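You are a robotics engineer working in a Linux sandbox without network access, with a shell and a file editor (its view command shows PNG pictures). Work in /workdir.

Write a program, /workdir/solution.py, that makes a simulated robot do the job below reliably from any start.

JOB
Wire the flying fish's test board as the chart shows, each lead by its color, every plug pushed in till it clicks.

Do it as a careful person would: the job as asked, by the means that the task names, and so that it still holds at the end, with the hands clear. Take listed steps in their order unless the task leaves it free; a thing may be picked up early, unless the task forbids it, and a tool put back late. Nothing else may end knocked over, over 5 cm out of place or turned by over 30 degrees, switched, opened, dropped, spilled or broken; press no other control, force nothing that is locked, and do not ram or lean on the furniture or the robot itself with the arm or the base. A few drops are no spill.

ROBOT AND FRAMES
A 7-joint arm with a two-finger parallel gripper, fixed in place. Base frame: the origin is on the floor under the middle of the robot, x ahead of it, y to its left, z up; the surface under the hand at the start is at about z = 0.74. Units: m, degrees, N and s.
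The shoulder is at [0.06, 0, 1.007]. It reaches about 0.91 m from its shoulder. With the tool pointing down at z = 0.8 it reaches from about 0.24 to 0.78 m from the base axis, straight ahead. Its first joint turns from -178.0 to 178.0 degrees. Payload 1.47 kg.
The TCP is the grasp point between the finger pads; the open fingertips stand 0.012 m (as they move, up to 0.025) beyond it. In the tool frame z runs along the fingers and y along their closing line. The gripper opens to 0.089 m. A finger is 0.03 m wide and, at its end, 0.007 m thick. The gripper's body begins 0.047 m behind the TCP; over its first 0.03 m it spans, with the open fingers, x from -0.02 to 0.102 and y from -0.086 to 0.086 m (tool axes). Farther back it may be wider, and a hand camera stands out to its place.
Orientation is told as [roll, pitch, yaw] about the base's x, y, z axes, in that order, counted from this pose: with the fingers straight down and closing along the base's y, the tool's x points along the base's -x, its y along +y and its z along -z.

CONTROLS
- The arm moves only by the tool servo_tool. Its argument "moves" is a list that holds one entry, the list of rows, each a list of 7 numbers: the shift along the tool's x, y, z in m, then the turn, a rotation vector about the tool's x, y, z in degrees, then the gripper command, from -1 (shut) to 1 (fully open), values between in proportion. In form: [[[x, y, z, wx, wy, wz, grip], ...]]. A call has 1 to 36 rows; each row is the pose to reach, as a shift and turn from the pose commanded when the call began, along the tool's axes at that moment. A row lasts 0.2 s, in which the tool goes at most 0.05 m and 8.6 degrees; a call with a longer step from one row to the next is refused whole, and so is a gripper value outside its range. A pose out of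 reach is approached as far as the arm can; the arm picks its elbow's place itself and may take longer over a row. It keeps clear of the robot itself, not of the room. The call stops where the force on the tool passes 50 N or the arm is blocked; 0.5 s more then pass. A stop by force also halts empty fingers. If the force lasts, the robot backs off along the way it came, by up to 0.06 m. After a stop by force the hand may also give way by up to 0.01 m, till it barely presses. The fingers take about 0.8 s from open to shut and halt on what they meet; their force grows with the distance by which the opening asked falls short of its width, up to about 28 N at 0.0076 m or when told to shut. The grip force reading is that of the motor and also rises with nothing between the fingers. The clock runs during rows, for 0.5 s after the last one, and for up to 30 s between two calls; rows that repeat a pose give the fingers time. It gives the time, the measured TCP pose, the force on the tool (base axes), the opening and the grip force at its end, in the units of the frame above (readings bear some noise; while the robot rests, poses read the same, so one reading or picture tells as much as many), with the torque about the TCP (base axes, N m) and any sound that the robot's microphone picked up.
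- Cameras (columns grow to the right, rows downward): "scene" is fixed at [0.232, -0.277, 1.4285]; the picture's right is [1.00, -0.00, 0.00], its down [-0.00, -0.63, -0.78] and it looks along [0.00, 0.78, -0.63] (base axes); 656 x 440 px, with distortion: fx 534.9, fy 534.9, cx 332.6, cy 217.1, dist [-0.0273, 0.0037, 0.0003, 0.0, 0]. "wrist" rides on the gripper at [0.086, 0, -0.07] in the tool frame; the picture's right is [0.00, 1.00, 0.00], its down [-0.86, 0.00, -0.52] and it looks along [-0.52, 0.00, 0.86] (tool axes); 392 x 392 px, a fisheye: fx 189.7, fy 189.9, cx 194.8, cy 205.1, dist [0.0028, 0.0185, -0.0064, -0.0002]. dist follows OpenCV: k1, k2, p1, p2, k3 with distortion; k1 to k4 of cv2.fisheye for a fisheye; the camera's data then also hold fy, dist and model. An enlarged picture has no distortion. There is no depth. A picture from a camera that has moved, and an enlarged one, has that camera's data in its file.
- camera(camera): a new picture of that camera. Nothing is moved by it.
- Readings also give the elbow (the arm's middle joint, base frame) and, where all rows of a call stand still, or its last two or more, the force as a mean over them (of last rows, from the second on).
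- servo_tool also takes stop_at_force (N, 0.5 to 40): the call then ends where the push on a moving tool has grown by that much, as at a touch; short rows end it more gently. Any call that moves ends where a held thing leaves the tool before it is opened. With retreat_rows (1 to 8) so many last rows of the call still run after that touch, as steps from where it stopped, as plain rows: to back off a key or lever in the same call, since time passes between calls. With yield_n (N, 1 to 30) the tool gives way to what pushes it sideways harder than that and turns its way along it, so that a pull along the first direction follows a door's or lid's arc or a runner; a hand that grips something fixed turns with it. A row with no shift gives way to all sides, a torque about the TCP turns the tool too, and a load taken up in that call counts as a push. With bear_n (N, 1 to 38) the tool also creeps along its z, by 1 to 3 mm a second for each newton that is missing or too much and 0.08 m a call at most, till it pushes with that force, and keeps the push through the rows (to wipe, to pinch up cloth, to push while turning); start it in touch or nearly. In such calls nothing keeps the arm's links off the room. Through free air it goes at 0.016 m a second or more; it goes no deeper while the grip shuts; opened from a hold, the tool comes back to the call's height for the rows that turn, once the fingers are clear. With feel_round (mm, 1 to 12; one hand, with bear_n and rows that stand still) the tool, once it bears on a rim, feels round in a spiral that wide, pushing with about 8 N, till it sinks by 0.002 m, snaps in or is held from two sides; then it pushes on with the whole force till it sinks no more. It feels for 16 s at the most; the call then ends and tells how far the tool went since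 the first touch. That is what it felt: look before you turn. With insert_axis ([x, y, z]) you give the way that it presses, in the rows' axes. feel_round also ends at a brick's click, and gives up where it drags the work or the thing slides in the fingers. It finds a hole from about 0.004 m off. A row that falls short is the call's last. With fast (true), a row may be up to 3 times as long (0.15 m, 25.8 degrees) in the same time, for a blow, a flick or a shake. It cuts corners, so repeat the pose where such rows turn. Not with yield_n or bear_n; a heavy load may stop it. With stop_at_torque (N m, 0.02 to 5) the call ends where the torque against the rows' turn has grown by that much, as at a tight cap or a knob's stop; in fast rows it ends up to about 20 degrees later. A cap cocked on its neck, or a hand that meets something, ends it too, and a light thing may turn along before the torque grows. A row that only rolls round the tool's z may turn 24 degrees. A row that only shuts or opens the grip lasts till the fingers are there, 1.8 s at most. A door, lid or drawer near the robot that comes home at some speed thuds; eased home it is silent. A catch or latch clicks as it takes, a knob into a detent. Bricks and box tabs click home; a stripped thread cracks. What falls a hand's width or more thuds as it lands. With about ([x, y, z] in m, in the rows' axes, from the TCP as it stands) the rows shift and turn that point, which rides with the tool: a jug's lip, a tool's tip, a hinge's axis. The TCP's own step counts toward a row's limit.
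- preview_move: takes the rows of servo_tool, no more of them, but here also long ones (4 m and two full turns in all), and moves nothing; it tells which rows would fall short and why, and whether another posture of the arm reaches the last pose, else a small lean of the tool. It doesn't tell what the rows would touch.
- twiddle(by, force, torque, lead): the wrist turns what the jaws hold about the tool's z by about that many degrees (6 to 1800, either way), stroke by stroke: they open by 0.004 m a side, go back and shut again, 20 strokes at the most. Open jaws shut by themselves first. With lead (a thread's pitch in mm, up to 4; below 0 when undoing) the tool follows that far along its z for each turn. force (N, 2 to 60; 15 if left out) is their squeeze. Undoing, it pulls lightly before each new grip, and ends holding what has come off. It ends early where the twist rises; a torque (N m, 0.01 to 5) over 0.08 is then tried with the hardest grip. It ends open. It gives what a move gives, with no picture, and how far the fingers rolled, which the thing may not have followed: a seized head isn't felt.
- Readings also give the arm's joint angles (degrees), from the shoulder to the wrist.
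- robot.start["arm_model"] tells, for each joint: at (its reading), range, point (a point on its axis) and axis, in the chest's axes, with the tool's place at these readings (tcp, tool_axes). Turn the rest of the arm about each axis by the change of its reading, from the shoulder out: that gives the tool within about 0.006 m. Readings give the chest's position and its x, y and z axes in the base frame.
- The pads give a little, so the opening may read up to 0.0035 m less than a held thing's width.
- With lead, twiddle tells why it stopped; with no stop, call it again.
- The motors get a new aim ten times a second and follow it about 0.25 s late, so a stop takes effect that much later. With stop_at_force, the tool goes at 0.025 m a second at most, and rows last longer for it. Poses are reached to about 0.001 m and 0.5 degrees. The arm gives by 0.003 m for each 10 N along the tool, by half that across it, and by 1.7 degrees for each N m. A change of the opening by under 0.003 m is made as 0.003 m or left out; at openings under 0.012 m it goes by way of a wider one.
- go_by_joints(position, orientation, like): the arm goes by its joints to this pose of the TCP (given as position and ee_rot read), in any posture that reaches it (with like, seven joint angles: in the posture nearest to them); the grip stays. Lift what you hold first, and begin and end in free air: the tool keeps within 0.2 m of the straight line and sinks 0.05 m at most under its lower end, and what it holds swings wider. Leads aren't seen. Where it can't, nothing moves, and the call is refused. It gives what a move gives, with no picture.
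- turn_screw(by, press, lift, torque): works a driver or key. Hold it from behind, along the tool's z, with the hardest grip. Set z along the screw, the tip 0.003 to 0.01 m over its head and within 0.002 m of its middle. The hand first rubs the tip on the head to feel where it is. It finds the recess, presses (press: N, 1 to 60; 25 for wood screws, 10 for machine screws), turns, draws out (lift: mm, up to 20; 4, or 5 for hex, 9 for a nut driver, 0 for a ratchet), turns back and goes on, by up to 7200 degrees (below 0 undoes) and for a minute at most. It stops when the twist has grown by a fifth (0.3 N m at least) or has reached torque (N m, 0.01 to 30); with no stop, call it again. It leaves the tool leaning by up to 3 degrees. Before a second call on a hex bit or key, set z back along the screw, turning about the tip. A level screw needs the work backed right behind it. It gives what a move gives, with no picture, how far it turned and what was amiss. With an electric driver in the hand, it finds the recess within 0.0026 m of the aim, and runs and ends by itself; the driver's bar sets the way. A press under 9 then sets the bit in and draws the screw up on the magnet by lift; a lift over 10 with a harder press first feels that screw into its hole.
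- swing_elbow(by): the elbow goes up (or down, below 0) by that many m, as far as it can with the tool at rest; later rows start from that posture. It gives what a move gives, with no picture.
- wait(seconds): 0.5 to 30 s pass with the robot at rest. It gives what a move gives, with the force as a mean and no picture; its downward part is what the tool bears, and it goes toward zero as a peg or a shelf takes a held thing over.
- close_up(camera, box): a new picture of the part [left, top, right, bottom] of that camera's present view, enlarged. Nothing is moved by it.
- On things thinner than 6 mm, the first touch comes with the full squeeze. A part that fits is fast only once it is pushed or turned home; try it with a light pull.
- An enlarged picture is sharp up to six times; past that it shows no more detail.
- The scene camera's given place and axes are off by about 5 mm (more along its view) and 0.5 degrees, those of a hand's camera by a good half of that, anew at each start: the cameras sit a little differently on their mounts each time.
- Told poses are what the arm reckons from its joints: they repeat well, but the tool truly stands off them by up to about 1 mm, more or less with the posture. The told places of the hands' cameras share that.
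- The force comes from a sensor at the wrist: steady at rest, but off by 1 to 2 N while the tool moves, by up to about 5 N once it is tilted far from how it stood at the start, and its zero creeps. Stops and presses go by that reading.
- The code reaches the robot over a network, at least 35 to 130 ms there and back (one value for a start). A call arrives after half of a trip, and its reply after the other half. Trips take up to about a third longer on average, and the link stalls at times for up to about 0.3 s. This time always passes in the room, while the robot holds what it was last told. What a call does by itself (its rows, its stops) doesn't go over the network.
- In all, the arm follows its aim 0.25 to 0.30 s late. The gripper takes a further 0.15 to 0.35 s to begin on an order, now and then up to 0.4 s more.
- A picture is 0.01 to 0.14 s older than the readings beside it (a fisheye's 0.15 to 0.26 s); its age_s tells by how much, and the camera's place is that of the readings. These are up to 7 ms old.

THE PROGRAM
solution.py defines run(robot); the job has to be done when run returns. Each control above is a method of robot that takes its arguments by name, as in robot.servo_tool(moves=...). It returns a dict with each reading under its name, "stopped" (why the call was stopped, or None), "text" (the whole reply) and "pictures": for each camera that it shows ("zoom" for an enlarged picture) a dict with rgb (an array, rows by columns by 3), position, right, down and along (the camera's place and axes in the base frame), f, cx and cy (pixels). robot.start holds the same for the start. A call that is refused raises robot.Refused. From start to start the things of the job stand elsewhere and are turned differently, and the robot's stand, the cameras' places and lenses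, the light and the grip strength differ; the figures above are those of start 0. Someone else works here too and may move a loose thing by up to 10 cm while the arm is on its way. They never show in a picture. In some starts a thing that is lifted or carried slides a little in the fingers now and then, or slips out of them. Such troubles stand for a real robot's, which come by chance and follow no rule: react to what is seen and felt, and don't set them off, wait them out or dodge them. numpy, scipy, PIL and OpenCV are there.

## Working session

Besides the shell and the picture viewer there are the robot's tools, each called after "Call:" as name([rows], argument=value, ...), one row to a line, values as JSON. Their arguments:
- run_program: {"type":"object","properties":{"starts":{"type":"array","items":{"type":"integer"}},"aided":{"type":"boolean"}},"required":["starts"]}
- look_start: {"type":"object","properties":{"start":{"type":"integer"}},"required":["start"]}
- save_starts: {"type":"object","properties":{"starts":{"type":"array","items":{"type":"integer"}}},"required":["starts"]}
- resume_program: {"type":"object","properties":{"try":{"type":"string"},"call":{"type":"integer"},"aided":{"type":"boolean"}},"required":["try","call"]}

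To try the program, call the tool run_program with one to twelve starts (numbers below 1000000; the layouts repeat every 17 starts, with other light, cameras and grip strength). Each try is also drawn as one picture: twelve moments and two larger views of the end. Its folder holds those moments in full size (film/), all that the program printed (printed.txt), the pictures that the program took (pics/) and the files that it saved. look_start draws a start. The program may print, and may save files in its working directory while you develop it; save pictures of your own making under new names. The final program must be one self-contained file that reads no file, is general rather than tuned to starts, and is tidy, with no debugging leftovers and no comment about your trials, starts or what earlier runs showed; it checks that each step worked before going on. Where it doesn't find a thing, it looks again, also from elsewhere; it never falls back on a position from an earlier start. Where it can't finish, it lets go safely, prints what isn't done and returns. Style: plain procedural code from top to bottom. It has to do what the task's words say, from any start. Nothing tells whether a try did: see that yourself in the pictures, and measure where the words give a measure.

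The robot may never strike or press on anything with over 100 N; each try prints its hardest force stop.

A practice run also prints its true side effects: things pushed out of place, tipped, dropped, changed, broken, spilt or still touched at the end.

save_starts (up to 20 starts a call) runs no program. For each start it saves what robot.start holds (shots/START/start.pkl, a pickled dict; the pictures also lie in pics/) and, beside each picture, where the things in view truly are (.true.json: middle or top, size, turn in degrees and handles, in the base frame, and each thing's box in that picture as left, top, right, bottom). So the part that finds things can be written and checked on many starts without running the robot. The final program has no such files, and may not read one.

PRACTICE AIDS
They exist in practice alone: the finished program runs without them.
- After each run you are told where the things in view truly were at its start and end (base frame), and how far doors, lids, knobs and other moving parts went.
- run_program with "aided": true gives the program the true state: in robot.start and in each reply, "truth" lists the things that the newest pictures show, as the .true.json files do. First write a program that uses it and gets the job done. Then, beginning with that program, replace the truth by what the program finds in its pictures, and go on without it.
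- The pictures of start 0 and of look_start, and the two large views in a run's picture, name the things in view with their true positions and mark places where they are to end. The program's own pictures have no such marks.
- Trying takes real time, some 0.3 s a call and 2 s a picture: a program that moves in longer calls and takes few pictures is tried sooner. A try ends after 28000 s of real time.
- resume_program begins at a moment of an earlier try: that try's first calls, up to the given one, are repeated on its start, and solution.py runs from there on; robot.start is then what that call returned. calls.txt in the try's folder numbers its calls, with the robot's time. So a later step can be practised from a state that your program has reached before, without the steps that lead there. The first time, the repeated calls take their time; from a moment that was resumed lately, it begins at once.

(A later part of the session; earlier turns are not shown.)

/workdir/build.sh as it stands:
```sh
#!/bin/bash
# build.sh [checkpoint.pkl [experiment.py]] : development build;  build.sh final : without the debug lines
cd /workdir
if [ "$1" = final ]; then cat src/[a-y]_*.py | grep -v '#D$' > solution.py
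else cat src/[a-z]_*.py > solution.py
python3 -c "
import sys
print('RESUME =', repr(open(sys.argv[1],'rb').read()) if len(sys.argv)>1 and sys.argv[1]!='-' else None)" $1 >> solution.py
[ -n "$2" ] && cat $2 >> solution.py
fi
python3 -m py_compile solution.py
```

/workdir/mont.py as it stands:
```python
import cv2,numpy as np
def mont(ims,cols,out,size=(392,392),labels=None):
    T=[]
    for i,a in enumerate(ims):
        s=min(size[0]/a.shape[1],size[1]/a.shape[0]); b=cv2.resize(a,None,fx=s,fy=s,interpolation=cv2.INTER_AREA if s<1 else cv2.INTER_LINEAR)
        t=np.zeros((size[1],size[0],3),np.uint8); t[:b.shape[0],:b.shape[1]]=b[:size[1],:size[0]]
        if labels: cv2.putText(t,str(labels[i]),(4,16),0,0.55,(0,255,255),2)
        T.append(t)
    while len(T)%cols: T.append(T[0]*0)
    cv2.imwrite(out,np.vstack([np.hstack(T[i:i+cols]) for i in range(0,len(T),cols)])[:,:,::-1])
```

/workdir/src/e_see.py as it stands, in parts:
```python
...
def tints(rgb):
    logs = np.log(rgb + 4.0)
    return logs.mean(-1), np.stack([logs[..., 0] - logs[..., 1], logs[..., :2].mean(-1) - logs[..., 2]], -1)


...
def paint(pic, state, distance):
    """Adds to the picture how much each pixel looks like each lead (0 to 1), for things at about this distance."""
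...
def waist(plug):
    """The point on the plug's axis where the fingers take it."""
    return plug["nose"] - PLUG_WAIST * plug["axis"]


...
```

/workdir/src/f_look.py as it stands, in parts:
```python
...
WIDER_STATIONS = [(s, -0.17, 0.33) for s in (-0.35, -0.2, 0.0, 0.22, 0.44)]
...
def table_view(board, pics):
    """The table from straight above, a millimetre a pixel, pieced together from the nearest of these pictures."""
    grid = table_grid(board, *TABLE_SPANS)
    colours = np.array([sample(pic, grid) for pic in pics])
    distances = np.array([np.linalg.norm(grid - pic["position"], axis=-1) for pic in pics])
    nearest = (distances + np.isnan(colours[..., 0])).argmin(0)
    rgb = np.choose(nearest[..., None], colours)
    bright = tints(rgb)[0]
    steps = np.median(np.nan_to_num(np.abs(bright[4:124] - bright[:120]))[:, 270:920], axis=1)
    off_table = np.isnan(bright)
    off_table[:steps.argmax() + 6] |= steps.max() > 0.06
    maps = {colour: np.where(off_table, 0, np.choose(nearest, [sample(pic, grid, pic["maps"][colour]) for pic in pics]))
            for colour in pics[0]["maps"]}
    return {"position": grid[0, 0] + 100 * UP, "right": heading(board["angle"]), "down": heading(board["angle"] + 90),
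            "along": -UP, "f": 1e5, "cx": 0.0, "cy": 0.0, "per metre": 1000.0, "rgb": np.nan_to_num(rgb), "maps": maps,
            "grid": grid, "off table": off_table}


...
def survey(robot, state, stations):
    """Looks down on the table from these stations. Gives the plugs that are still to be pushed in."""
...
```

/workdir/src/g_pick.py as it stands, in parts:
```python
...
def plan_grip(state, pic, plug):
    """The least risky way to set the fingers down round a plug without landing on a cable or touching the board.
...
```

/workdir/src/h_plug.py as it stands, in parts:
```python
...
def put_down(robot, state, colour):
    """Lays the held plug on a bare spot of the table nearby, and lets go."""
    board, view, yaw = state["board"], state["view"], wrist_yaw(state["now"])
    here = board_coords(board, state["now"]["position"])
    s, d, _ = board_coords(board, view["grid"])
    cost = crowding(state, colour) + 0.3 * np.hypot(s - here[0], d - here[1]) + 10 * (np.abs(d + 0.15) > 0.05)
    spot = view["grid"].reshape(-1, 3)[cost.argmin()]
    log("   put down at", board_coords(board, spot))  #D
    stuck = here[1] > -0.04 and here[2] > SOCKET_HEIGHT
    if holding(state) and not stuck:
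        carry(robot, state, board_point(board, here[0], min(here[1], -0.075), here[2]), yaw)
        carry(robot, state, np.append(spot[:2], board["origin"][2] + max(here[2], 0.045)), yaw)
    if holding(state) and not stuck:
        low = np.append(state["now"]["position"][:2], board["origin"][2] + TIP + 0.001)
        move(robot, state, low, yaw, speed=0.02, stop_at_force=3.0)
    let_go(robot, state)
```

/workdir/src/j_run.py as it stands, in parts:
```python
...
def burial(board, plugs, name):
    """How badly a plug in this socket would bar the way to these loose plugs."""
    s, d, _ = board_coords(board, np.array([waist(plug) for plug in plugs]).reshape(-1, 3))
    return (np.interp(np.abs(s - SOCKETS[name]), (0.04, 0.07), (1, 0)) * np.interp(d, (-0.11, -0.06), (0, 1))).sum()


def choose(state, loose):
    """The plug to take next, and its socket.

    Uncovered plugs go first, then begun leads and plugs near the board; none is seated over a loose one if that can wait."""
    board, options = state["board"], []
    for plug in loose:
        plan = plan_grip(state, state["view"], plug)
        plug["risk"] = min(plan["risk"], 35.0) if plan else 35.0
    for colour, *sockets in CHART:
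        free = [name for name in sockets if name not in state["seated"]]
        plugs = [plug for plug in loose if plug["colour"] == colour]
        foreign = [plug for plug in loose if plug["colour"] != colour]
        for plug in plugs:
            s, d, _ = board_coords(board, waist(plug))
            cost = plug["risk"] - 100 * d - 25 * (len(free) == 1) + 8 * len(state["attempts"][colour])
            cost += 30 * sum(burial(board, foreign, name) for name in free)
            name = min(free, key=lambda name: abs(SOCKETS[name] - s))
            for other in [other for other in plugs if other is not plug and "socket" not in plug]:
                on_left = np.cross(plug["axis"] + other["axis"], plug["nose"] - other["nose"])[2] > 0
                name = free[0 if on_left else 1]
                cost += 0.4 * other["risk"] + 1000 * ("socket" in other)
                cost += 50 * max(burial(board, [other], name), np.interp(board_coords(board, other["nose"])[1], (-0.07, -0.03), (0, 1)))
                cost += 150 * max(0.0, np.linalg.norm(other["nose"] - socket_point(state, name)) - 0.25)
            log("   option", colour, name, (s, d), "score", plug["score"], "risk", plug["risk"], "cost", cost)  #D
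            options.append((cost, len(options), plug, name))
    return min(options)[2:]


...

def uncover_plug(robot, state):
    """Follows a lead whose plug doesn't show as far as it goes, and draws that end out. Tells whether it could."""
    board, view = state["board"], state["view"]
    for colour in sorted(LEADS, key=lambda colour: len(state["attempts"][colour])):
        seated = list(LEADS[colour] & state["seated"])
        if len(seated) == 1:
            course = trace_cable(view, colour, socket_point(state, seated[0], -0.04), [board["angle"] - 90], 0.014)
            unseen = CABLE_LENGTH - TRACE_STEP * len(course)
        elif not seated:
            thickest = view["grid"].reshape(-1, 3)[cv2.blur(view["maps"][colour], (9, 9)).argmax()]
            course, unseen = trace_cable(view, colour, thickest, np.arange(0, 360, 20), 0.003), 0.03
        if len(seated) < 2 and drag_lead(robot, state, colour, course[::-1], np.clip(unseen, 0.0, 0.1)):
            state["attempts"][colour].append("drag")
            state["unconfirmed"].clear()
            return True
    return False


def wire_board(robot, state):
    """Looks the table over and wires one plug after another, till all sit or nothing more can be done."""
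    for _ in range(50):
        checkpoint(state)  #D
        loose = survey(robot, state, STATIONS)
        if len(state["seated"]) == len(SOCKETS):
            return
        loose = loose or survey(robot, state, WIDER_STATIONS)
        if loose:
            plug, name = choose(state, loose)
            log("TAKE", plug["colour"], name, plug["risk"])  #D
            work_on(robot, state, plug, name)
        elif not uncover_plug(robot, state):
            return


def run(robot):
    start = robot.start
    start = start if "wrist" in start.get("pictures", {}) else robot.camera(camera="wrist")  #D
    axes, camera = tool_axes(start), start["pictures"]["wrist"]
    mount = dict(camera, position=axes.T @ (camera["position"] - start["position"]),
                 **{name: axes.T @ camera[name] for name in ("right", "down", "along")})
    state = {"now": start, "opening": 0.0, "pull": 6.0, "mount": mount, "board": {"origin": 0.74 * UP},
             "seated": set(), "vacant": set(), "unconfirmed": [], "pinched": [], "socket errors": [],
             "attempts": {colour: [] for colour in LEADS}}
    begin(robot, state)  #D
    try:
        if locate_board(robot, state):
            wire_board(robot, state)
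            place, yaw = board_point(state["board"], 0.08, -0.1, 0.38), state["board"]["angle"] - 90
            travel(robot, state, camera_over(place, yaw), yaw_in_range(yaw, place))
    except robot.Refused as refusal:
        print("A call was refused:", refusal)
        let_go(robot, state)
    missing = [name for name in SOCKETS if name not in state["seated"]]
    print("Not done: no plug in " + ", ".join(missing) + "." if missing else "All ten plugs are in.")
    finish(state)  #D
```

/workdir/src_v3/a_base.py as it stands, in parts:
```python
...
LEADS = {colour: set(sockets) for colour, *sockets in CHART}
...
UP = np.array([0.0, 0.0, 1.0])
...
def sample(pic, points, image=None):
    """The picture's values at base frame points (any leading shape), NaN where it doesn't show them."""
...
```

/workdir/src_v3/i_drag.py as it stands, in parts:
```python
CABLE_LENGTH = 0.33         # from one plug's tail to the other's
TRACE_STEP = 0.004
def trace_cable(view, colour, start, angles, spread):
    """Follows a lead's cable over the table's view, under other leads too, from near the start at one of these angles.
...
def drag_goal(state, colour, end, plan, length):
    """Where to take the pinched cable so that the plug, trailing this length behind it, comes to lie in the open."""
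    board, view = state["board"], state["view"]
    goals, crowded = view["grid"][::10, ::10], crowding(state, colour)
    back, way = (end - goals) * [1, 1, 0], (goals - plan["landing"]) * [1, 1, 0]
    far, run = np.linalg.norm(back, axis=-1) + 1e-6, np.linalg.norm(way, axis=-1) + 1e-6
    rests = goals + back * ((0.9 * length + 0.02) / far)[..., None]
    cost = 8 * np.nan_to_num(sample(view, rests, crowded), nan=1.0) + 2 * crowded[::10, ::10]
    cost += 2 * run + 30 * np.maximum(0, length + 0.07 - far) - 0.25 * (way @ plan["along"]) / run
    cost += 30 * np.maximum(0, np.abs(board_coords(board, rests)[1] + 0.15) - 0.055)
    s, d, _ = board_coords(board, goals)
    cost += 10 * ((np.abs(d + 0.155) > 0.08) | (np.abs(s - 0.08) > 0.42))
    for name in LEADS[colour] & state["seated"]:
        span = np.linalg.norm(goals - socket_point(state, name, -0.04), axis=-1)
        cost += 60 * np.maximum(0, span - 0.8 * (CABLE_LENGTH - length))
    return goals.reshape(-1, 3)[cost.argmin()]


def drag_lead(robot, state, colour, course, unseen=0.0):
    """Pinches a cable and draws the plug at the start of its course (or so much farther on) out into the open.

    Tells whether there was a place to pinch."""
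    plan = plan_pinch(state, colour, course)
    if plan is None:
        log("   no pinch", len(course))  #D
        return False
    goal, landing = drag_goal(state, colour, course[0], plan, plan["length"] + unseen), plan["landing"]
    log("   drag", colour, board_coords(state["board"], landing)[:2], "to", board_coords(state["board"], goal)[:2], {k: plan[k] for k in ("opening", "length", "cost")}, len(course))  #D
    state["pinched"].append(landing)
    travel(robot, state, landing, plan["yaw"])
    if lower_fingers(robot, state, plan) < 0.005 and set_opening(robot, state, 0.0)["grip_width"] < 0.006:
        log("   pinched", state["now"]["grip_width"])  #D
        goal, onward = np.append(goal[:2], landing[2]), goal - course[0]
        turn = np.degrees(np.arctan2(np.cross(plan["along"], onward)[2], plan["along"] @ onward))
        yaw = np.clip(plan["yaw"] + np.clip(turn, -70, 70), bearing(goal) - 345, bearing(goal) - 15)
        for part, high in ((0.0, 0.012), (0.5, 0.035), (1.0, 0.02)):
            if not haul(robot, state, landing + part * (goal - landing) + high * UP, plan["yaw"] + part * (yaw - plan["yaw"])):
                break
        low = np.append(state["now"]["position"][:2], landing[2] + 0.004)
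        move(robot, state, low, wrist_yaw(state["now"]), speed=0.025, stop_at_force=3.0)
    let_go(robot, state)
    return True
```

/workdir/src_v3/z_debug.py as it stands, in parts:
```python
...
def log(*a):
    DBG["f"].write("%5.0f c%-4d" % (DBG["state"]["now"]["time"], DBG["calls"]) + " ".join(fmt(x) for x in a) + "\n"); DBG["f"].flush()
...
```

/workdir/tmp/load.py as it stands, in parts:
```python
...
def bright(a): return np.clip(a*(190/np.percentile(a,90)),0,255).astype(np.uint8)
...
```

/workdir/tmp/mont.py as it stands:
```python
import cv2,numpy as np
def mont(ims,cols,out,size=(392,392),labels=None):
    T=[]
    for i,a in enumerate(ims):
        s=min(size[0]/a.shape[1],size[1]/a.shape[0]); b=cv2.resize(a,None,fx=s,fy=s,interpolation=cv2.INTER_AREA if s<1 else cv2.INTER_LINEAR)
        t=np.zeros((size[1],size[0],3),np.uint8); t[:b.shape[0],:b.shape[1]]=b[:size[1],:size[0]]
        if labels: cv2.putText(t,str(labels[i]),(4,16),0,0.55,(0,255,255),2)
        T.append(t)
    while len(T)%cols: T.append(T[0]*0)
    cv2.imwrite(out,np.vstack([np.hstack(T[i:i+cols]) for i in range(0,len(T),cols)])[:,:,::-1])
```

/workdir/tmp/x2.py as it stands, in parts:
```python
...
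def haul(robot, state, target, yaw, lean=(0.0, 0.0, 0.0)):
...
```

View /workdir/tmp/o.png

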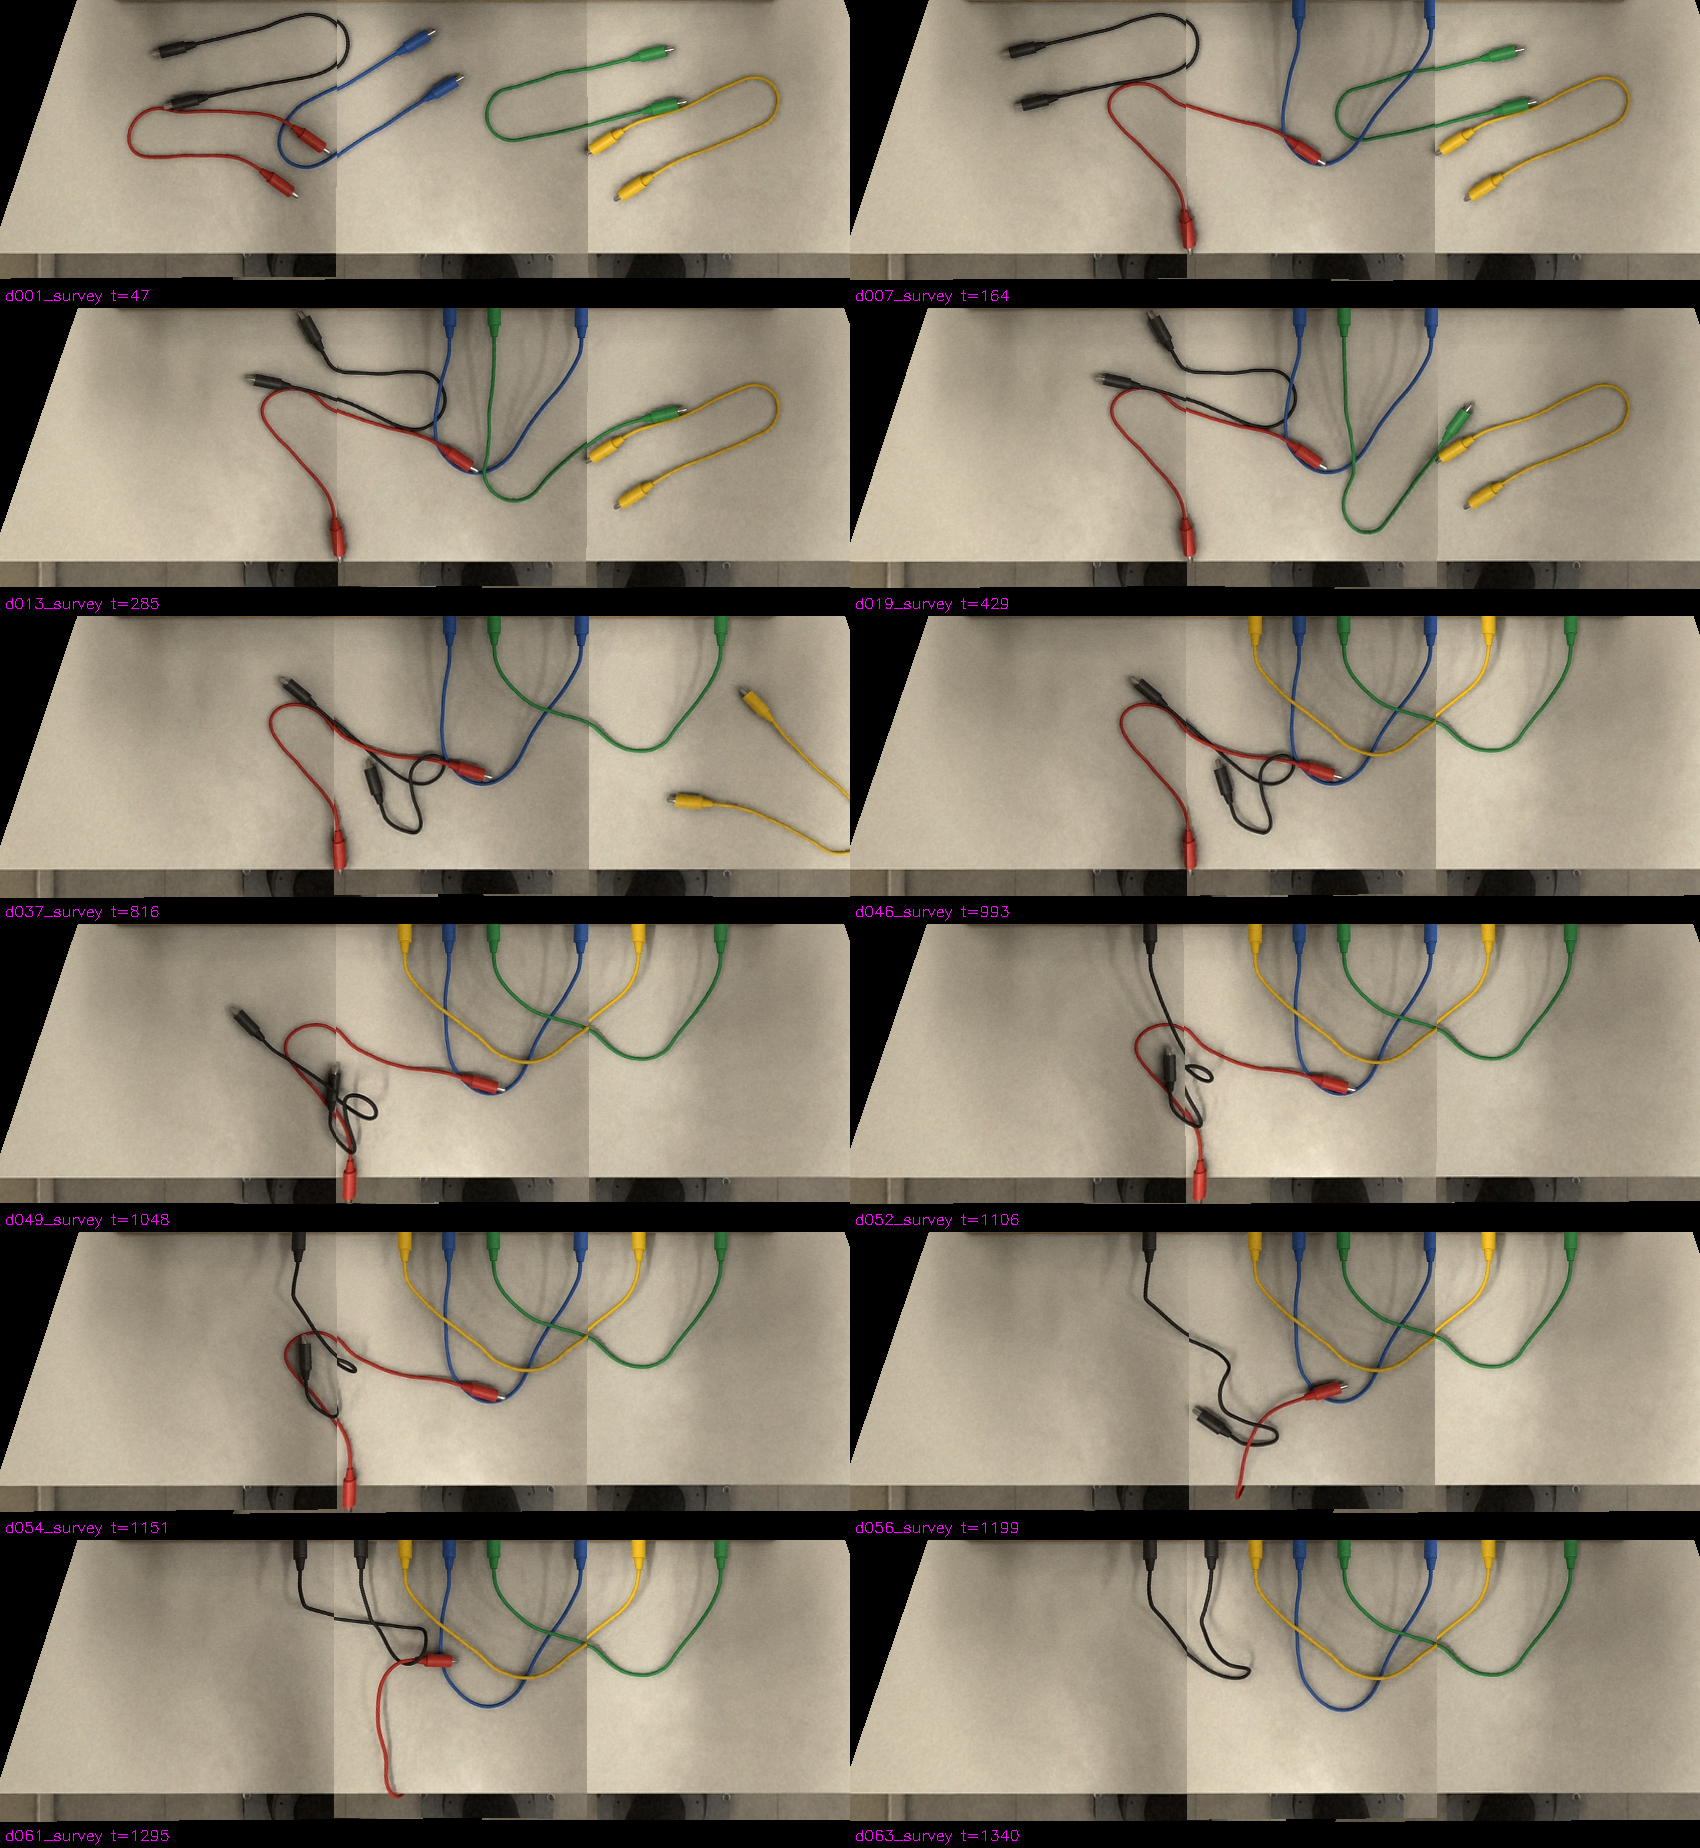

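```bash
cd /workdir && cat > tmp/t24.py <<'E'
exec(open('tmp/load.py').read())
for run in sys.argv[1:]:
    out=[]; F=sorted(glob.glob(run+'/d*_survey.pkl'))
    for fn in F[::1 if '65' in run else 5]:
        d=pickle.load(open(fn,'rb')); st=d['state']
        pics=[paint(p,st,0.3) for p in d['pics']]; v=table_view(st['board'],pics)
        br=tints(np.where(v['rgb']==0,np.nan,v['rgb']))[0]
        steps=np.median(np.nan_to_num(np.abs(br[4:124]-br[:120]))[:,270:920],axis=1)
        margin=ndimage.distance_transform_edt(~v['off table'])
        m={c:int(margin[(cv2.blur(v['maps'][c],(3,3))>0.7)].min(initial=300)) for c in LEADS}
        out.append('%s e%d/%.2f %s'%(fn[-14:-11],steps.argmax(),steps.max(),' '.join('%s%d'%(c[:3],x) for c,x in m.items() if x<35)))
    print(run[5:],' | '.join(out),flush=True)
E
python3 tmp/t24.py runs/019_start* runs/018_start* runs/017_start{0,1,7,8,10,11}
```

```text
019_start39 001 e52/0.73 red16 bla34 | 014 e52/0.69  | 028 e52/0.67 red28 | 041 e52/0.69 red28
019_start47 001 e52/0.83 red4 yel10 | 014 e52/0.85 red4 yel10 | 027 e52/0.84 red4 yel10 | 041 e52/0.82 yel10
019_start49 001 e53/0.79 red2 yel33 blu2 | 014 e53/0.78 red2 yel33 blu30 | 029 e53/0.80 yel33 | 042 e53/0.78  | 055 e53/0.81 
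019_start52 001 e52/0.76 red23 yel5 blu24 | 015 e52/0.79 red26 yel5 blu23 | 030 e52/0.77 red26 | 042 e52/0.76 
019_start60 001 e52/0.78 red18 | 014 e52/0.78  | 027 e52/0.78  | 040 e52/0.76 yel13 | 053 e52/0.77 
019_start65 001 e53/0.91  | 004 e52/0.88  | 007 e53/0.90 red2 | 010 e53/0.91 red2 | 013 e53/0.97 red2 | 015 e53/0.92 red2 gre21 | 017 e52/0.90 red2 gre27 | 019 e53/0.93 red3 gre26 | 021 e53/0.92 red2 gre23 | 023 e52/0.93 red2 gre27 | 025 e52/0.92 red3 gre28 | 028 e52/0.88 red3 gre27 | 031 e52/0.92 red2 | 033 e53/0.90 red2 bla33 | 035 e52/0.93 red2 bla33 | 037 e52/0.89 red2 bla33 yel13 | 040 e52/0.93 red2 bla34 | 043 e52/0.91 red2 bla34 | 046 e52/0.93 red2 bla34 | 049 e52/0.94 red2 bla22 | 052 e52/0.91 red2 | 054 e52/0.91 red2 | 056 e53/1.02 red2 | 058 e52/0.97 red2 | 061 e53/0.95 red2 | 063 e52/0.93  | 064 e51/0.89 
018_start12 001 e52/0.78 bla32 yel25 blu23 | 016 e52/0.78 yel23 | 029 e52/0.78 red29
018_start13 001 e52/0.78 red5 yel9 | 016 e52/0.81 red5 yel10 | 031 e52/0.78 
018_start14 001 e51/0.79  | 016 e52/0.82 red2 | 026 e52/0.77 red3 bla32 gre25 | 040 e52/0.80 gre25
018_start15 001 e52/0.71 red2 yel33 blu2 | 016 e51/0.69 red2 yel34 | 031 e51/0.70 
018_start16 001 e52/0.78 red2 bla27 yel10 blu23 gre5 | 015 e52/0.75 red2 bla25 yel10 gre4 | 030 e52/0.79 
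018_start20 001 e52/0.87  | 016 e52/0.84  | 030 e52/0.86 
018_start21 001 e53/0.85 red11 blu26 | 016 e52/0.87 blu27 | 029 e52/0.85 blu30 | 041 e52/0.88 blu32
018_start22 001 e52/0.65 red17 bla25 | 016 e52/0.65 red26 | 030 e52/0.64 red26
018_start36 001 e52/0.79 red2 | 016 e52/0.80  | 027 e52/0.81 blu25
017_start0 001 e51/0.80 red25 yel30 | 016 e51/0.71 yel30 | 030 e52/0.76 
017_start1 001 e52/0.77 red22 yel5 blu24 | 021 e52/0.77 red22 | 036 e52/0.75 
017_start7 001 e52/0.89 yel28 blu8 | 016 e52/0.84 red31 yel27 | 029 e52/0.91 red21 | 041 e52/0.85 
017_start8 001 e52/0.70 red2 yel2 | 016 e52/0.65 red2 yel2 | 031 e51/0.71 
017_start10 001 e51/0.72 red12 yel15 blu19 | 016 e51/0.75 red12 yel14 blu19 | 030 e52/0.69 
017_start11 001 e52/0.79 blu30 | 014 e53/0.77 blu29 | 029 e53/0.79 
```

```bash
cd /workdir && python3 - <<'E'
exec(open('tmp/load.py').read())
ims=[]
for run in ('018_start13','018_start15','018_start16','018_start36','017_start8','017_start7','017_start1','017_start10'):
    d=pickle.load(open('runs/%s/d001_survey.pkl'%run,'rb')); st=d['state']
    pics=[paint(p,st,0.3) for p in d['pics']]; v=table_view(st['board'],pics)
    im=bright(v['rgb'])[::-1,100:1100].copy(); cv2.putText(im,run,(4,300),0,0.6,(255,0,255),1); ims.append(cv2.resize(im,None,fx=0.8,fy=0.8,interpolation=cv2.INTER_AREA))
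cv2.imwrite('tmp/o.png',np.vstack([np.hstack(ims[i:i+2]) for i in range(0,8,2)])[...,::-1])
E
```

```text
(no output)
```

View /workdir/tmp/o.png

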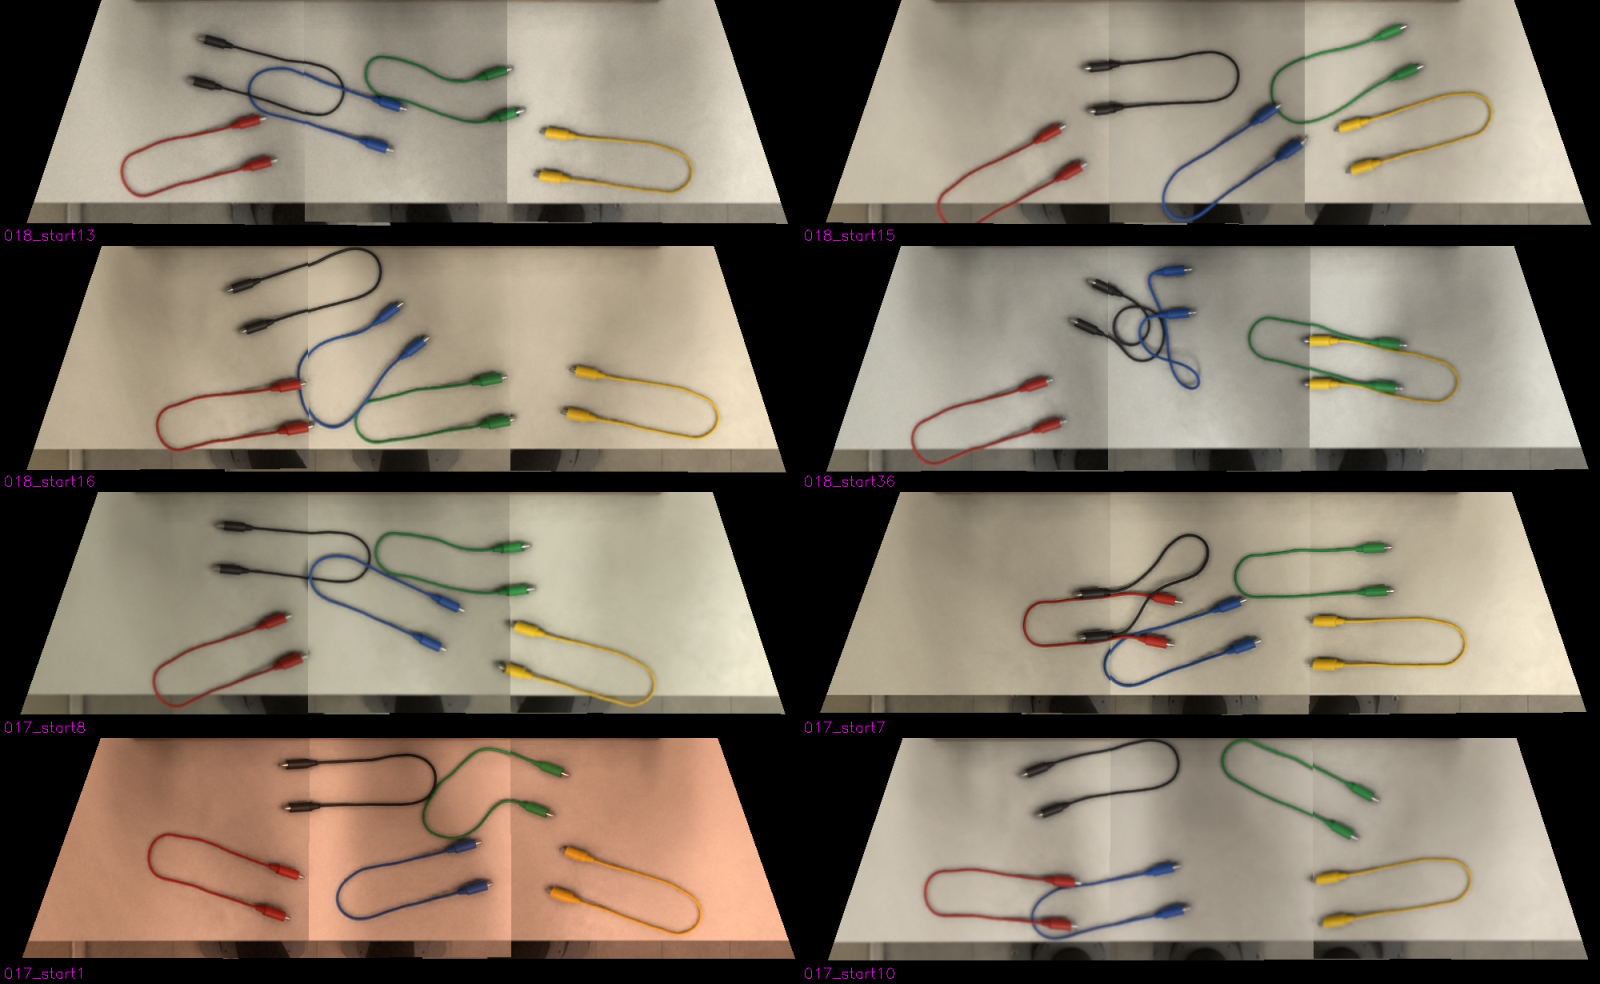

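```bash
cd /workdir && python3 - <<'E'
def sub(p,a,b):
    s=open(p).read(); assert s.count(a)==1,(p,a,s.count(a)); open(p,'w').write(s.replace(a,b))
sub('src/f_look.py','''"grid": grid, "off table": off_table}''','''"grid": grid, "off table": off_table, "margin": ndimage.distance_transform_edt(~off_table) / 1000}''')
sub('src/h_plug.py','(np.abs(d + 0.15) > 0.05)','(np.abs(d + 0.13) > 0.035)')
sub('src/i_drag.py','''    cost += 10 * ((np.abs(d + 0.155) > 0.08) | (np.abs(s - 0.08) > 0.42))
    for name in LEADS[colour] & state["seated"]:
''','''    margin, anchors = view["margin"][::10, ::10], LEADS[colour] & state["seated"]
    cost += 10 * ((d > -0.075) | (margin < 0.02) | (np.abs(s - 0.08) > 0.42))
    cost += (8 if anchors else 25) * np.maximum(0, 0.07 - margin)
    for name in anchors:
''')
sub('src/j_run.py','''    Uncovered plugs go first, then begun leads and plugs near the board; none is seated over a loose one if that can wait."""
    board, options = state["board"], []
    for plug in loose:
        plan = plan_grip(state, state["view"], plug)
''','''    Plugs at the table's edge go first, then uncovered ones, begun leads and plugs near the board. None is seated over
    a loose one if that can wait."""
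    board, view, options = state["board"], state["view"], []
    for plug in loose:
        plan = plan_grip(state, view, plug)
''')
sub('src/j_run.py','''            cost += 30 * sum(burial(board, foreign, name) for name in free)
''','''            cost += 30 * sum(burial(board, foreign, name) for name in free)
            cost -= np.interp(np.nan_to_num(sample(view, waist(plug), view["margin"]), nan=1.0), (0.015, 0.025), (90, 0))
''')
sub('src/j_run.py','''def uncover_plug(robot, state):''','''def draw_from_edge(robot, state, loose):
    """Draws in a lead that runs off the table where a plug of it is missing. Tells whether it did."""
    view = state["view"]
    for colour, sockets in LEADS.items():
        missing = len(sockets - state["seated"]) - sum(plug["colour"] == colour for plug in loose)
        at_edge = cv2.blur(view["maps"][colour], (3, 3)) * (view["margin"] < 0.005)
        if missing > 0 and at_edge.max() > 0.6 and len(state["attempts"][colour]) < 5:
            course = trace_cable(view, colour, view["grid"].reshape(-1, 3)[at_edge.argmax()], np.arange(0, 360, 20), 0.003)
            log("   EDGE", colour, len(course))  #D
            if drag_lead(robot, state, colour, course, np.clip(CABLE_LENGTH + 0.04 - TRACE_STEP * len(course), 0.02, 0.12)):
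                state["attempts"][colour].append("drag")
                return True
    return False


def uncover_plug(robot, state):''')
sub('src/j_run.py','''        loose = loose or survey(robot, state, WIDER_STATIONS)
''','''        if draw_from_edge(robot, state, loose):
            continue
        loose = loose or survey(robot, state, WIDER_STATIONS)
''')
E
ls runs/019_start65/cp*.pkl | tr '\n' ' '; grep checkpoint runs/019_start65/log.txt | tail -8; sed -n '700,712p' runs/019_start65/calls.txt; ./build.sh runs/019_start65/cp707.pkl
```

```text
runs/019_start65/cp128.pkl runs/019_start65/cp166.pkl runs/019_start65/cp189.pkl runs/019_start65/cp212.pkl runs/019_start65/cp236.pkl runs/019_start65/cp26.pkl runs/019_start65/cp261.pkl runs/019_start65/cp284.pkl runs/019_start65/cp307.pkl runs/019_start65/cp335.pkl runs/019_start65/cp370.pkl runs/019_start65/cp394.pkl runs/019_start65/cp413.pkl runs/019_start65/cp436.pkl runs/019_start65/cp462.pkl runs/019_start65/cp501.pkl runs/019_start65/cp538.pkl runs/019_start65/cp565.pkl runs/019_start65/cp603.pkl runs/019_start65/cp627.pkl runs/019_start65/cp65.pkl runs/019_start65/cp650.pkl runs/019_start65/cp668.pkl runs/019_start65/cp707.pkl runs/019_start65/cp730.pkl runs/019_start65/cp748.pkl runs/019_start65/cp99.pkl  1041 c565 checkpoint
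 1099 c603 checkpoint
 1144 c627 checkpoint
 1192 c650 checkpoint
 1226 c668 checkpoint
 1287 c707 checkpoint
 1332 c730 checkpoint
 1360 c748 checkpoint
700 1273.3 s servo_tool
701 1274.1 s servo_tool
702 1274.9 s servo_tool
703 1275.8 s servo_tool
704 1276.6 s servo_tool
705 1277.8 s servo_tool
706 1280.7 s servo_tool
707 1287.4 s servo_tool
708 1289.4 s servo_tool
709 1289.6 s close_up
710 1292.0 s servo_tool
711 1292.1 s close_up
712 1294.6 s servo_tool
```

Call:
resume_program(try="019_start65", call=707, aided=true)

```text
start 65: the program crashed; ended at 1288 s after 1 calls; force stops 0; side effects: none; picture: runs/020_start65/film.png
truly, at the start (base frame, m): red lead middle [0.123, 0.611, 0.743]; red plug middle [0.144, 0.52, 0.746], turned -171.0 degrees; red plug middle [0.197, 0.528, 0.746], turned -171.0 degrees; black lead middle [0.236, 0.613, 0.743]; black plug middle [0.135, 0.644, 0.746], turned 58.0 degrees; black plug middle [0.163, 0.69, 0.746], turned 58.0 degrees; yellow lead middle [0.493, 0.26, 0.743]; yellow plug middle [0.391, 0.267, 0.746], turned 78.0 degrees; yellow plug middle [0.402, 0.319, 0.746], turned 78.0 degrees; blue lead middle [0.235, 0.522, 0.743]; blue plug middle [0.328, 0.471, 0.746], turned -104.0 degrees; blue plug middle [0.341, 0.524, 0.746], turned -104.0 degrees; green lead middle [0.397, 0.379, 0.743]; green plug middle [0.471, 0.302, 0.746], turned -122.0 degrees; green plug middle [0.499, 0.348, 0.746], turned -122.0 degrees
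truly, at the end (base frame, m): red lead middle [0.203, 0.414, 0.714]; red plug middle [0.178, 0.382, 0.562], turned -138.0 degrees; red plug middle [0.301, 0.453, 0.753], turned -141.0 degrees; black lead middle [0.279, 0.53, 0.763]; black plug middle [0.273, 0.632, 0.774], turned -45.0 degrees; black plug middle [0.33, 0.577, 0.774], turned -45.0 degrees; yellow lead middle [0.383, 0.41, 0.758]; yellow plug middle [0.358, 0.549, 0.774], turned -45.0 degrees; yellow plug middle [0.524, 0.383, 0.773], turned -46.0 degrees; blue lead middle [0.351, 0.421, 0.753]; blue plug middle [0.47, 0.436, 0.774], turned -46.0 degrees; blue plug middle [0.386, 0.521, 0.774], turned -45.0 degrees; green lead middle [0.444, 0.35, 0.757]; green plug middle [0.577, 0.33, 0.774], turned -46.0 degrees; green plug middle [0.415, 0.492, 0.774], turned -44.0 degrees; wiring chart middle [0.6, 0.639, 0.873], turned -37.0 degrees
Traceback (most recent call last):
  File "solution.py", line 1153, in run
    axes, camera = tool_axes(start), start["pictures"]["wrist"]
                   ~~~~~~~~~^^^^^^^
  File "solution.py", line 141, in tool_axes
    return Rotation.from_euler("xyz", reading["ee_rot"], degrees=True).as_matrix() @ FINGERS_DOWN
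                                      ~~~~~~~^^^^^^^^^^
KeyError: 'ee_rot'
```

```bash
cd /workdir && sed -i 's|else robot.camera(camera="wrist")  #D|else dict(start, pictures=robot.camera(camera="wrist")["pictures"])  #D|' src/j_run.py && ./build.sh runs/019_start65/cp707.pkl
```

```text
(no output)
```

Call:
resume_program(try="019_start65", call=707, aided=true)

```text
start 65: the program ran to its end; ended at 1361 s after 39 calls; force stops 0; side effects: tb red lead a on the floor; tb red lead b on the floor; picture: runs/021_start65/film.png
truly, at the start (base frame, m): red lead middle [0.123, 0.611, 0.743]; red plug middle [0.144, 0.52, 0.746], turned -171.0 degrees; red plug middle [0.197, 0.528, 0.746], turned -171.0 degrees; black lead middle [0.236, 0.613, 0.743]; black plug middle [0.135, 0.644, 0.746], turned 58.0 degrees; black plug middle [0.163, 0.69, 0.746], turned 58.0 degrees; yellow lead middle [0.493, 0.26, 0.743]; yellow plug middle [0.391, 0.267, 0.746], turned 78.0 degrees; yellow plug middle [0.402, 0.319, 0.746], turned 78.0 degrees; blue lead middle [0.235, 0.522, 0.743]; blue plug middle [0.328, 0.471, 0.746], turned -104.0 degrees; blue plug middle [0.341, 0.524, 0.746], turned -104.0 degrees; green lead middle [0.397, 0.379, 0.743]; green plug middle [0.471, 0.302, 0.746], turned -122.0 degrees; green plug middle [0.499, 0.348, 0.746], turned -122.0 degrees
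truly, at the end (base frame, m): black lead middle [0.247, 0.542, 0.769]; black plug middle [0.273, 0.632, 0.774], turned -45.0 degrees; black plug middle [0.33, 0.577, 0.774], turned -46.0 degrees; yellow lead middle [0.383, 0.409, 0.759]; yellow plug middle [0.358, 0.549, 0.774], turned -45.0 degrees; yellow plug middle [0.524, 0.383, 0.773], turned -46.0 degrees; blue lead middle [0.352, 0.418, 0.754]; blue plug middle [0.47, 0.436, 0.774], turned -46.0 degrees; blue plug middle [0.386, 0.521, 0.774], turned -45.0 degrees; green lead middle [0.444, 0.35, 0.757]; green plug middle [0.577, 0.33, 0.774], turned -46.0 degrees; green plug middle [0.415, 0.492, 0.774], turned -44.0 degrees
Not done: no plug in BATTERY, SWITCH IN.
failed attempts 8 drags 9
```

```bash
cd /workdir && cat runs/021_start65/log.txt | cut -c1-200; ls runs/021_start65/film; python3 - <<'E'
import cv2,glob,numpy as np
F=sorted(glob.glob('/workdir/runs/021_start65/film/*'))
ims=[cv2.imread(f) for f in F]; print(ims[0].shape)
ims=[cv2.resize(i,(480,320)) for i in ims[:12]]
while len(ims)%4: ims.append(ims[0]*0)
cv2.imwrite('/workdir/tmp/o.png',np.vstack([np.hstack(ims[i:i+4]) for i in range(0,len(ims),4)]))
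E
```

```text
 1287 c708 checkpoint
 1295 c714    found red [1.389 0.818]
 1295 c714    EDGE red 56
 1295 c714    drag red [0.0145 -0.2141] to [-0.1400 -0.0800] {opening:0.0180, length:0.0360, cost:0.0057} 56
 1307 c719    down [0.0001 0.0004 0.0010] True [-0.5000 1.000 0.800] 0.0005
 1308 c720    pinched 0.0019
 1334 c728 checkpoint
 1334 c729    HEARD thud, thud
 1341 c734    found red []
 1346 c736    swung [51.0 -13.5 -34.9 123.2 -8.5 68.1 -24.8] [-0.0089 0.0239 0.0049]
 1355 c745    found red []
 1355 c745    no pinch 1
 1361 c746 checkpoint
00_1281s.png
01_1281s.png
02_1281s.png
03_1349s.png
04_1349s.png
05_1349s.png
06_1349s.png
07_1349s.png
08_1349s.png
09_1361s.png
10_1361s.png
11_1361s.png
(400, 640, 3)
```

View /workdir/tmp/o.png

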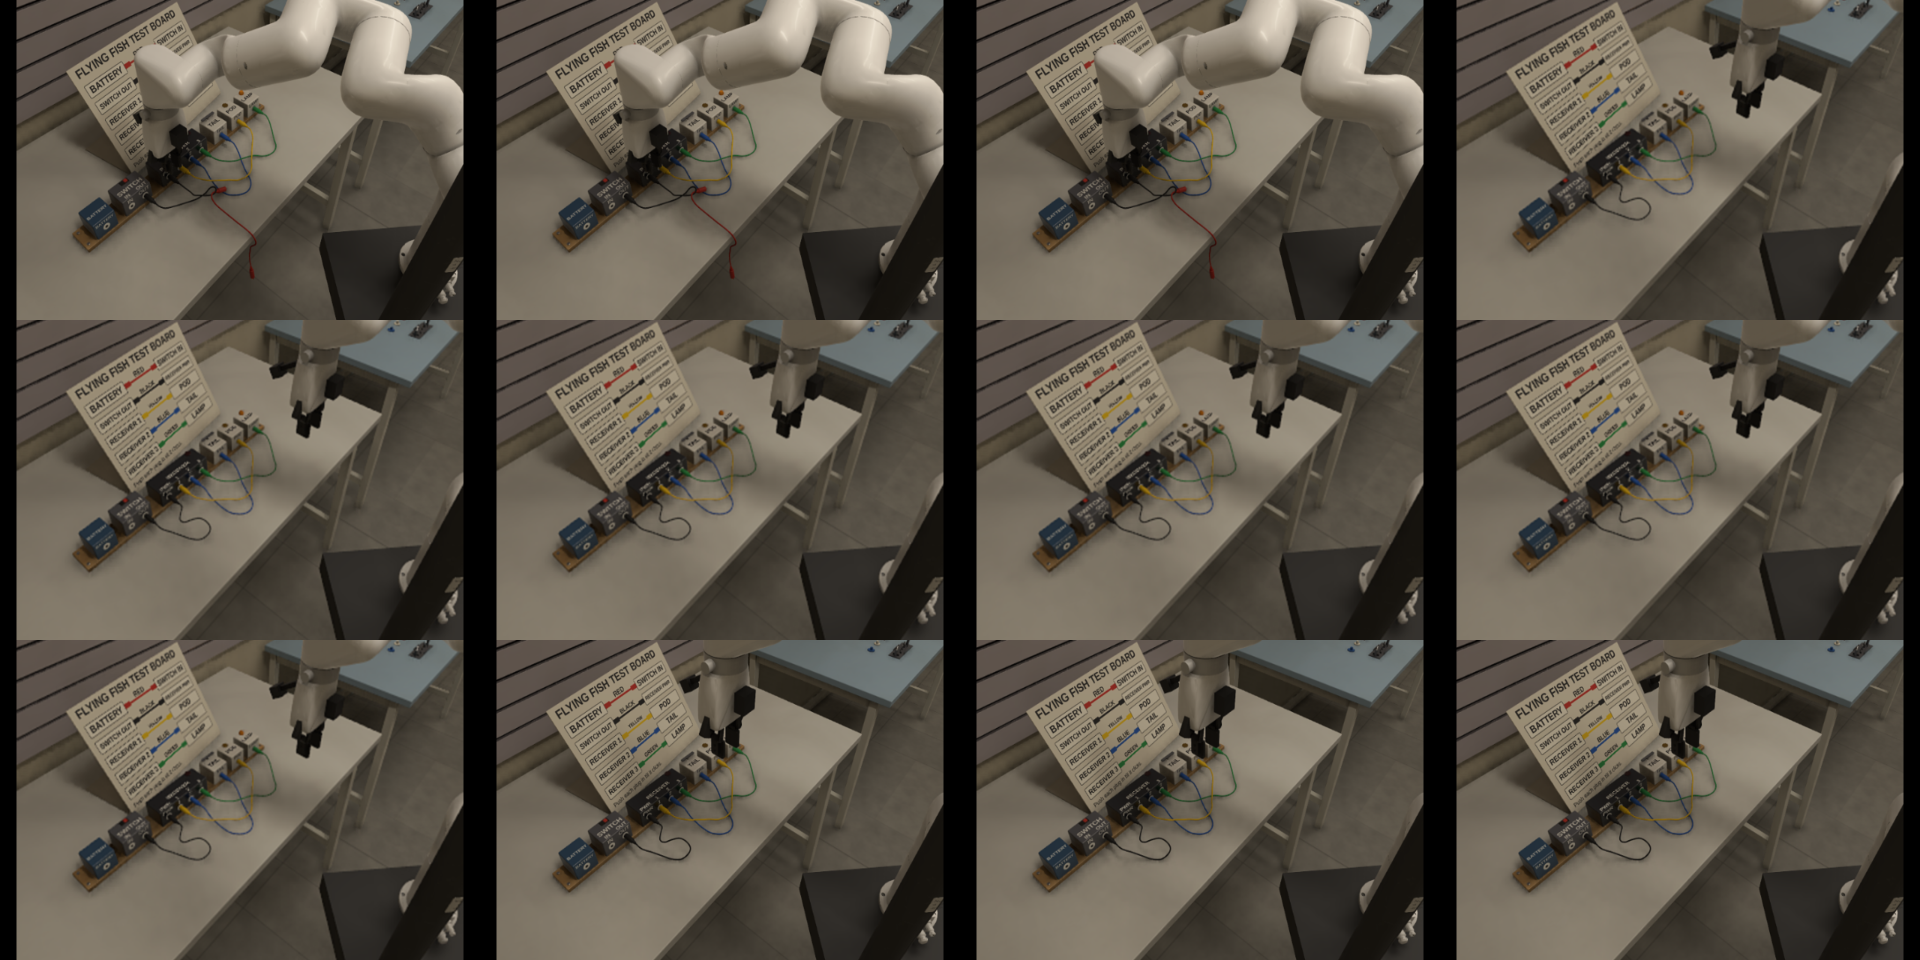

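```bash
cd /workdir && python3 - <<'E'
def sub(p,a,b):
    s=open(p).read(); assert s.count(a)==1,(p,a,s.count(a)); open(p,'w').write(s.replace(a,b))
sub('src/i_drag.py','''def drag_lead(robot, state, colour, course, unseen=0.0):
    """Pinches a cable and draws the plug at the start of its course (or so much farther on) out into the open.

    Tells whether there was a place to pinch."""''','''def drag_lead(robot, state, colour, course, unseen=0.0, hanging=False):
    """Pinches a cable and draws the plug at the start of its course (or so much farther on) out into the open.

    One that hangs over the table's edge is lifted above it on the way. Tells whether there was a place to pinch."""''')
sub('src/i_drag.py','''        for part, high in ((0.0, 0.012), (0.5, 0.035), (1.0, 0.02)):
            if not haul(robot, state, landing + part * (goal - landing) + high * UP, plan["yaw"] + part * (yaw - plan["yaw"])):
                break
''','''        for part, high in ((0.0, 0.012), (0.5, plan["length"] + unseen if hanging else 0.035), (1.0, 0.02)):
            place = landing + part * (goal - landing) + high * UP
            if not haul(robot, state, place, plan["yaw"] + part * (yaw - plan["yaw"])) and not hanging:
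                break
''')
sub('src/j_run.py','''            if drag_lead(robot, state, colour, course, np.clip(CABLE_LENGTH + 0.04 - TRACE_STEP * len(course), 0.02, 0.12)):
''','''            if drag_lead(robot, state, colour, course, min(CABLE_LENGTH + 0.12 - TRACE_STEP * len(course), 0.25), True):
''')
E
./build.sh runs/019_start65/cp707.pkl
```

```text
(no output)
```

Call:
resume_program(try="019_start65", call=707, aided=true)

```text
start 65: the program ran to its end; ended at 1950 s after 349 calls; force stops 0; side effects: none; picture: runs/022_start65/film.png
truly, at the start (base frame, m): red lead middle [0.123, 0.611, 0.743]; red plug middle [0.144, 0.52, 0.746], turned -171.0 degrees; red plug middle [0.197, 0.528, 0.746], turned -171.0 degrees; black lead middle [0.236, 0.613, 0.743]; black plug middle [0.135, 0.644, 0.746], turned 58.0 degrees; black plug middle [0.163, 0.69, 0.746], turned 58.0 degrees; yellow lead middle [0.493, 0.26, 0.743]; yellow plug middle [0.391, 0.267, 0.746], turned 78.0 degrees; yellow plug middle [0.402, 0.319, 0.746], turned 78.0 degrees; blue lead middle [0.235, 0.522, 0.743]; blue plug middle [0.328, 0.471, 0.746], turned -104.0 degrees; blue plug middle [0.341, 0.524, 0.746], turned -104.0 degrees; green lead middle [0.397, 0.379, 0.743]; green plug middle [0.471, 0.302, 0.746], turned -122.0 degrees; green plug middle [0.499, 0.348, 0.746], turned -122.0 degrees
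truly, at the end (base frame, m): red lead middle [0.161, 0.641, 0.769]; red plug middle [0.192, 0.715, 0.774], turned 135.0 degrees; red plug middle [0.244, 0.663, 0.774], turned 135.0 degrees; black lead middle [0.26, 0.536, 0.764]; black plug middle [0.273, 0.632, 0.774], turned -45.0 degrees; black plug middle [0.329, 0.578, 0.774], turned -46.0 degrees; yellow lead middle [0.378, 0.417, 0.763]; yellow plug middle [0.357, 0.549, 0.774], turned -46.0 degrees; yellow plug middle [0.524, 0.383, 0.774], turned -46.0 degrees; blue lead middle [0.354, 0.414, 0.754]; blue plug middle [0.47, 0.436, 0.774], turned -46.0 degrees; blue plug middle [0.386, 0.52, 0.774], turned -45.0 degrees; green lead middle [0.437, 0.356, 0.759]; green plug middle [0.576, 0.33, 0.774], turned -48.0 degrees; green plug middle [0.415, 0.492, 0.774], turned -45.0 degrees
All ten plugs are in.
failed attempts 8 drags 15
```

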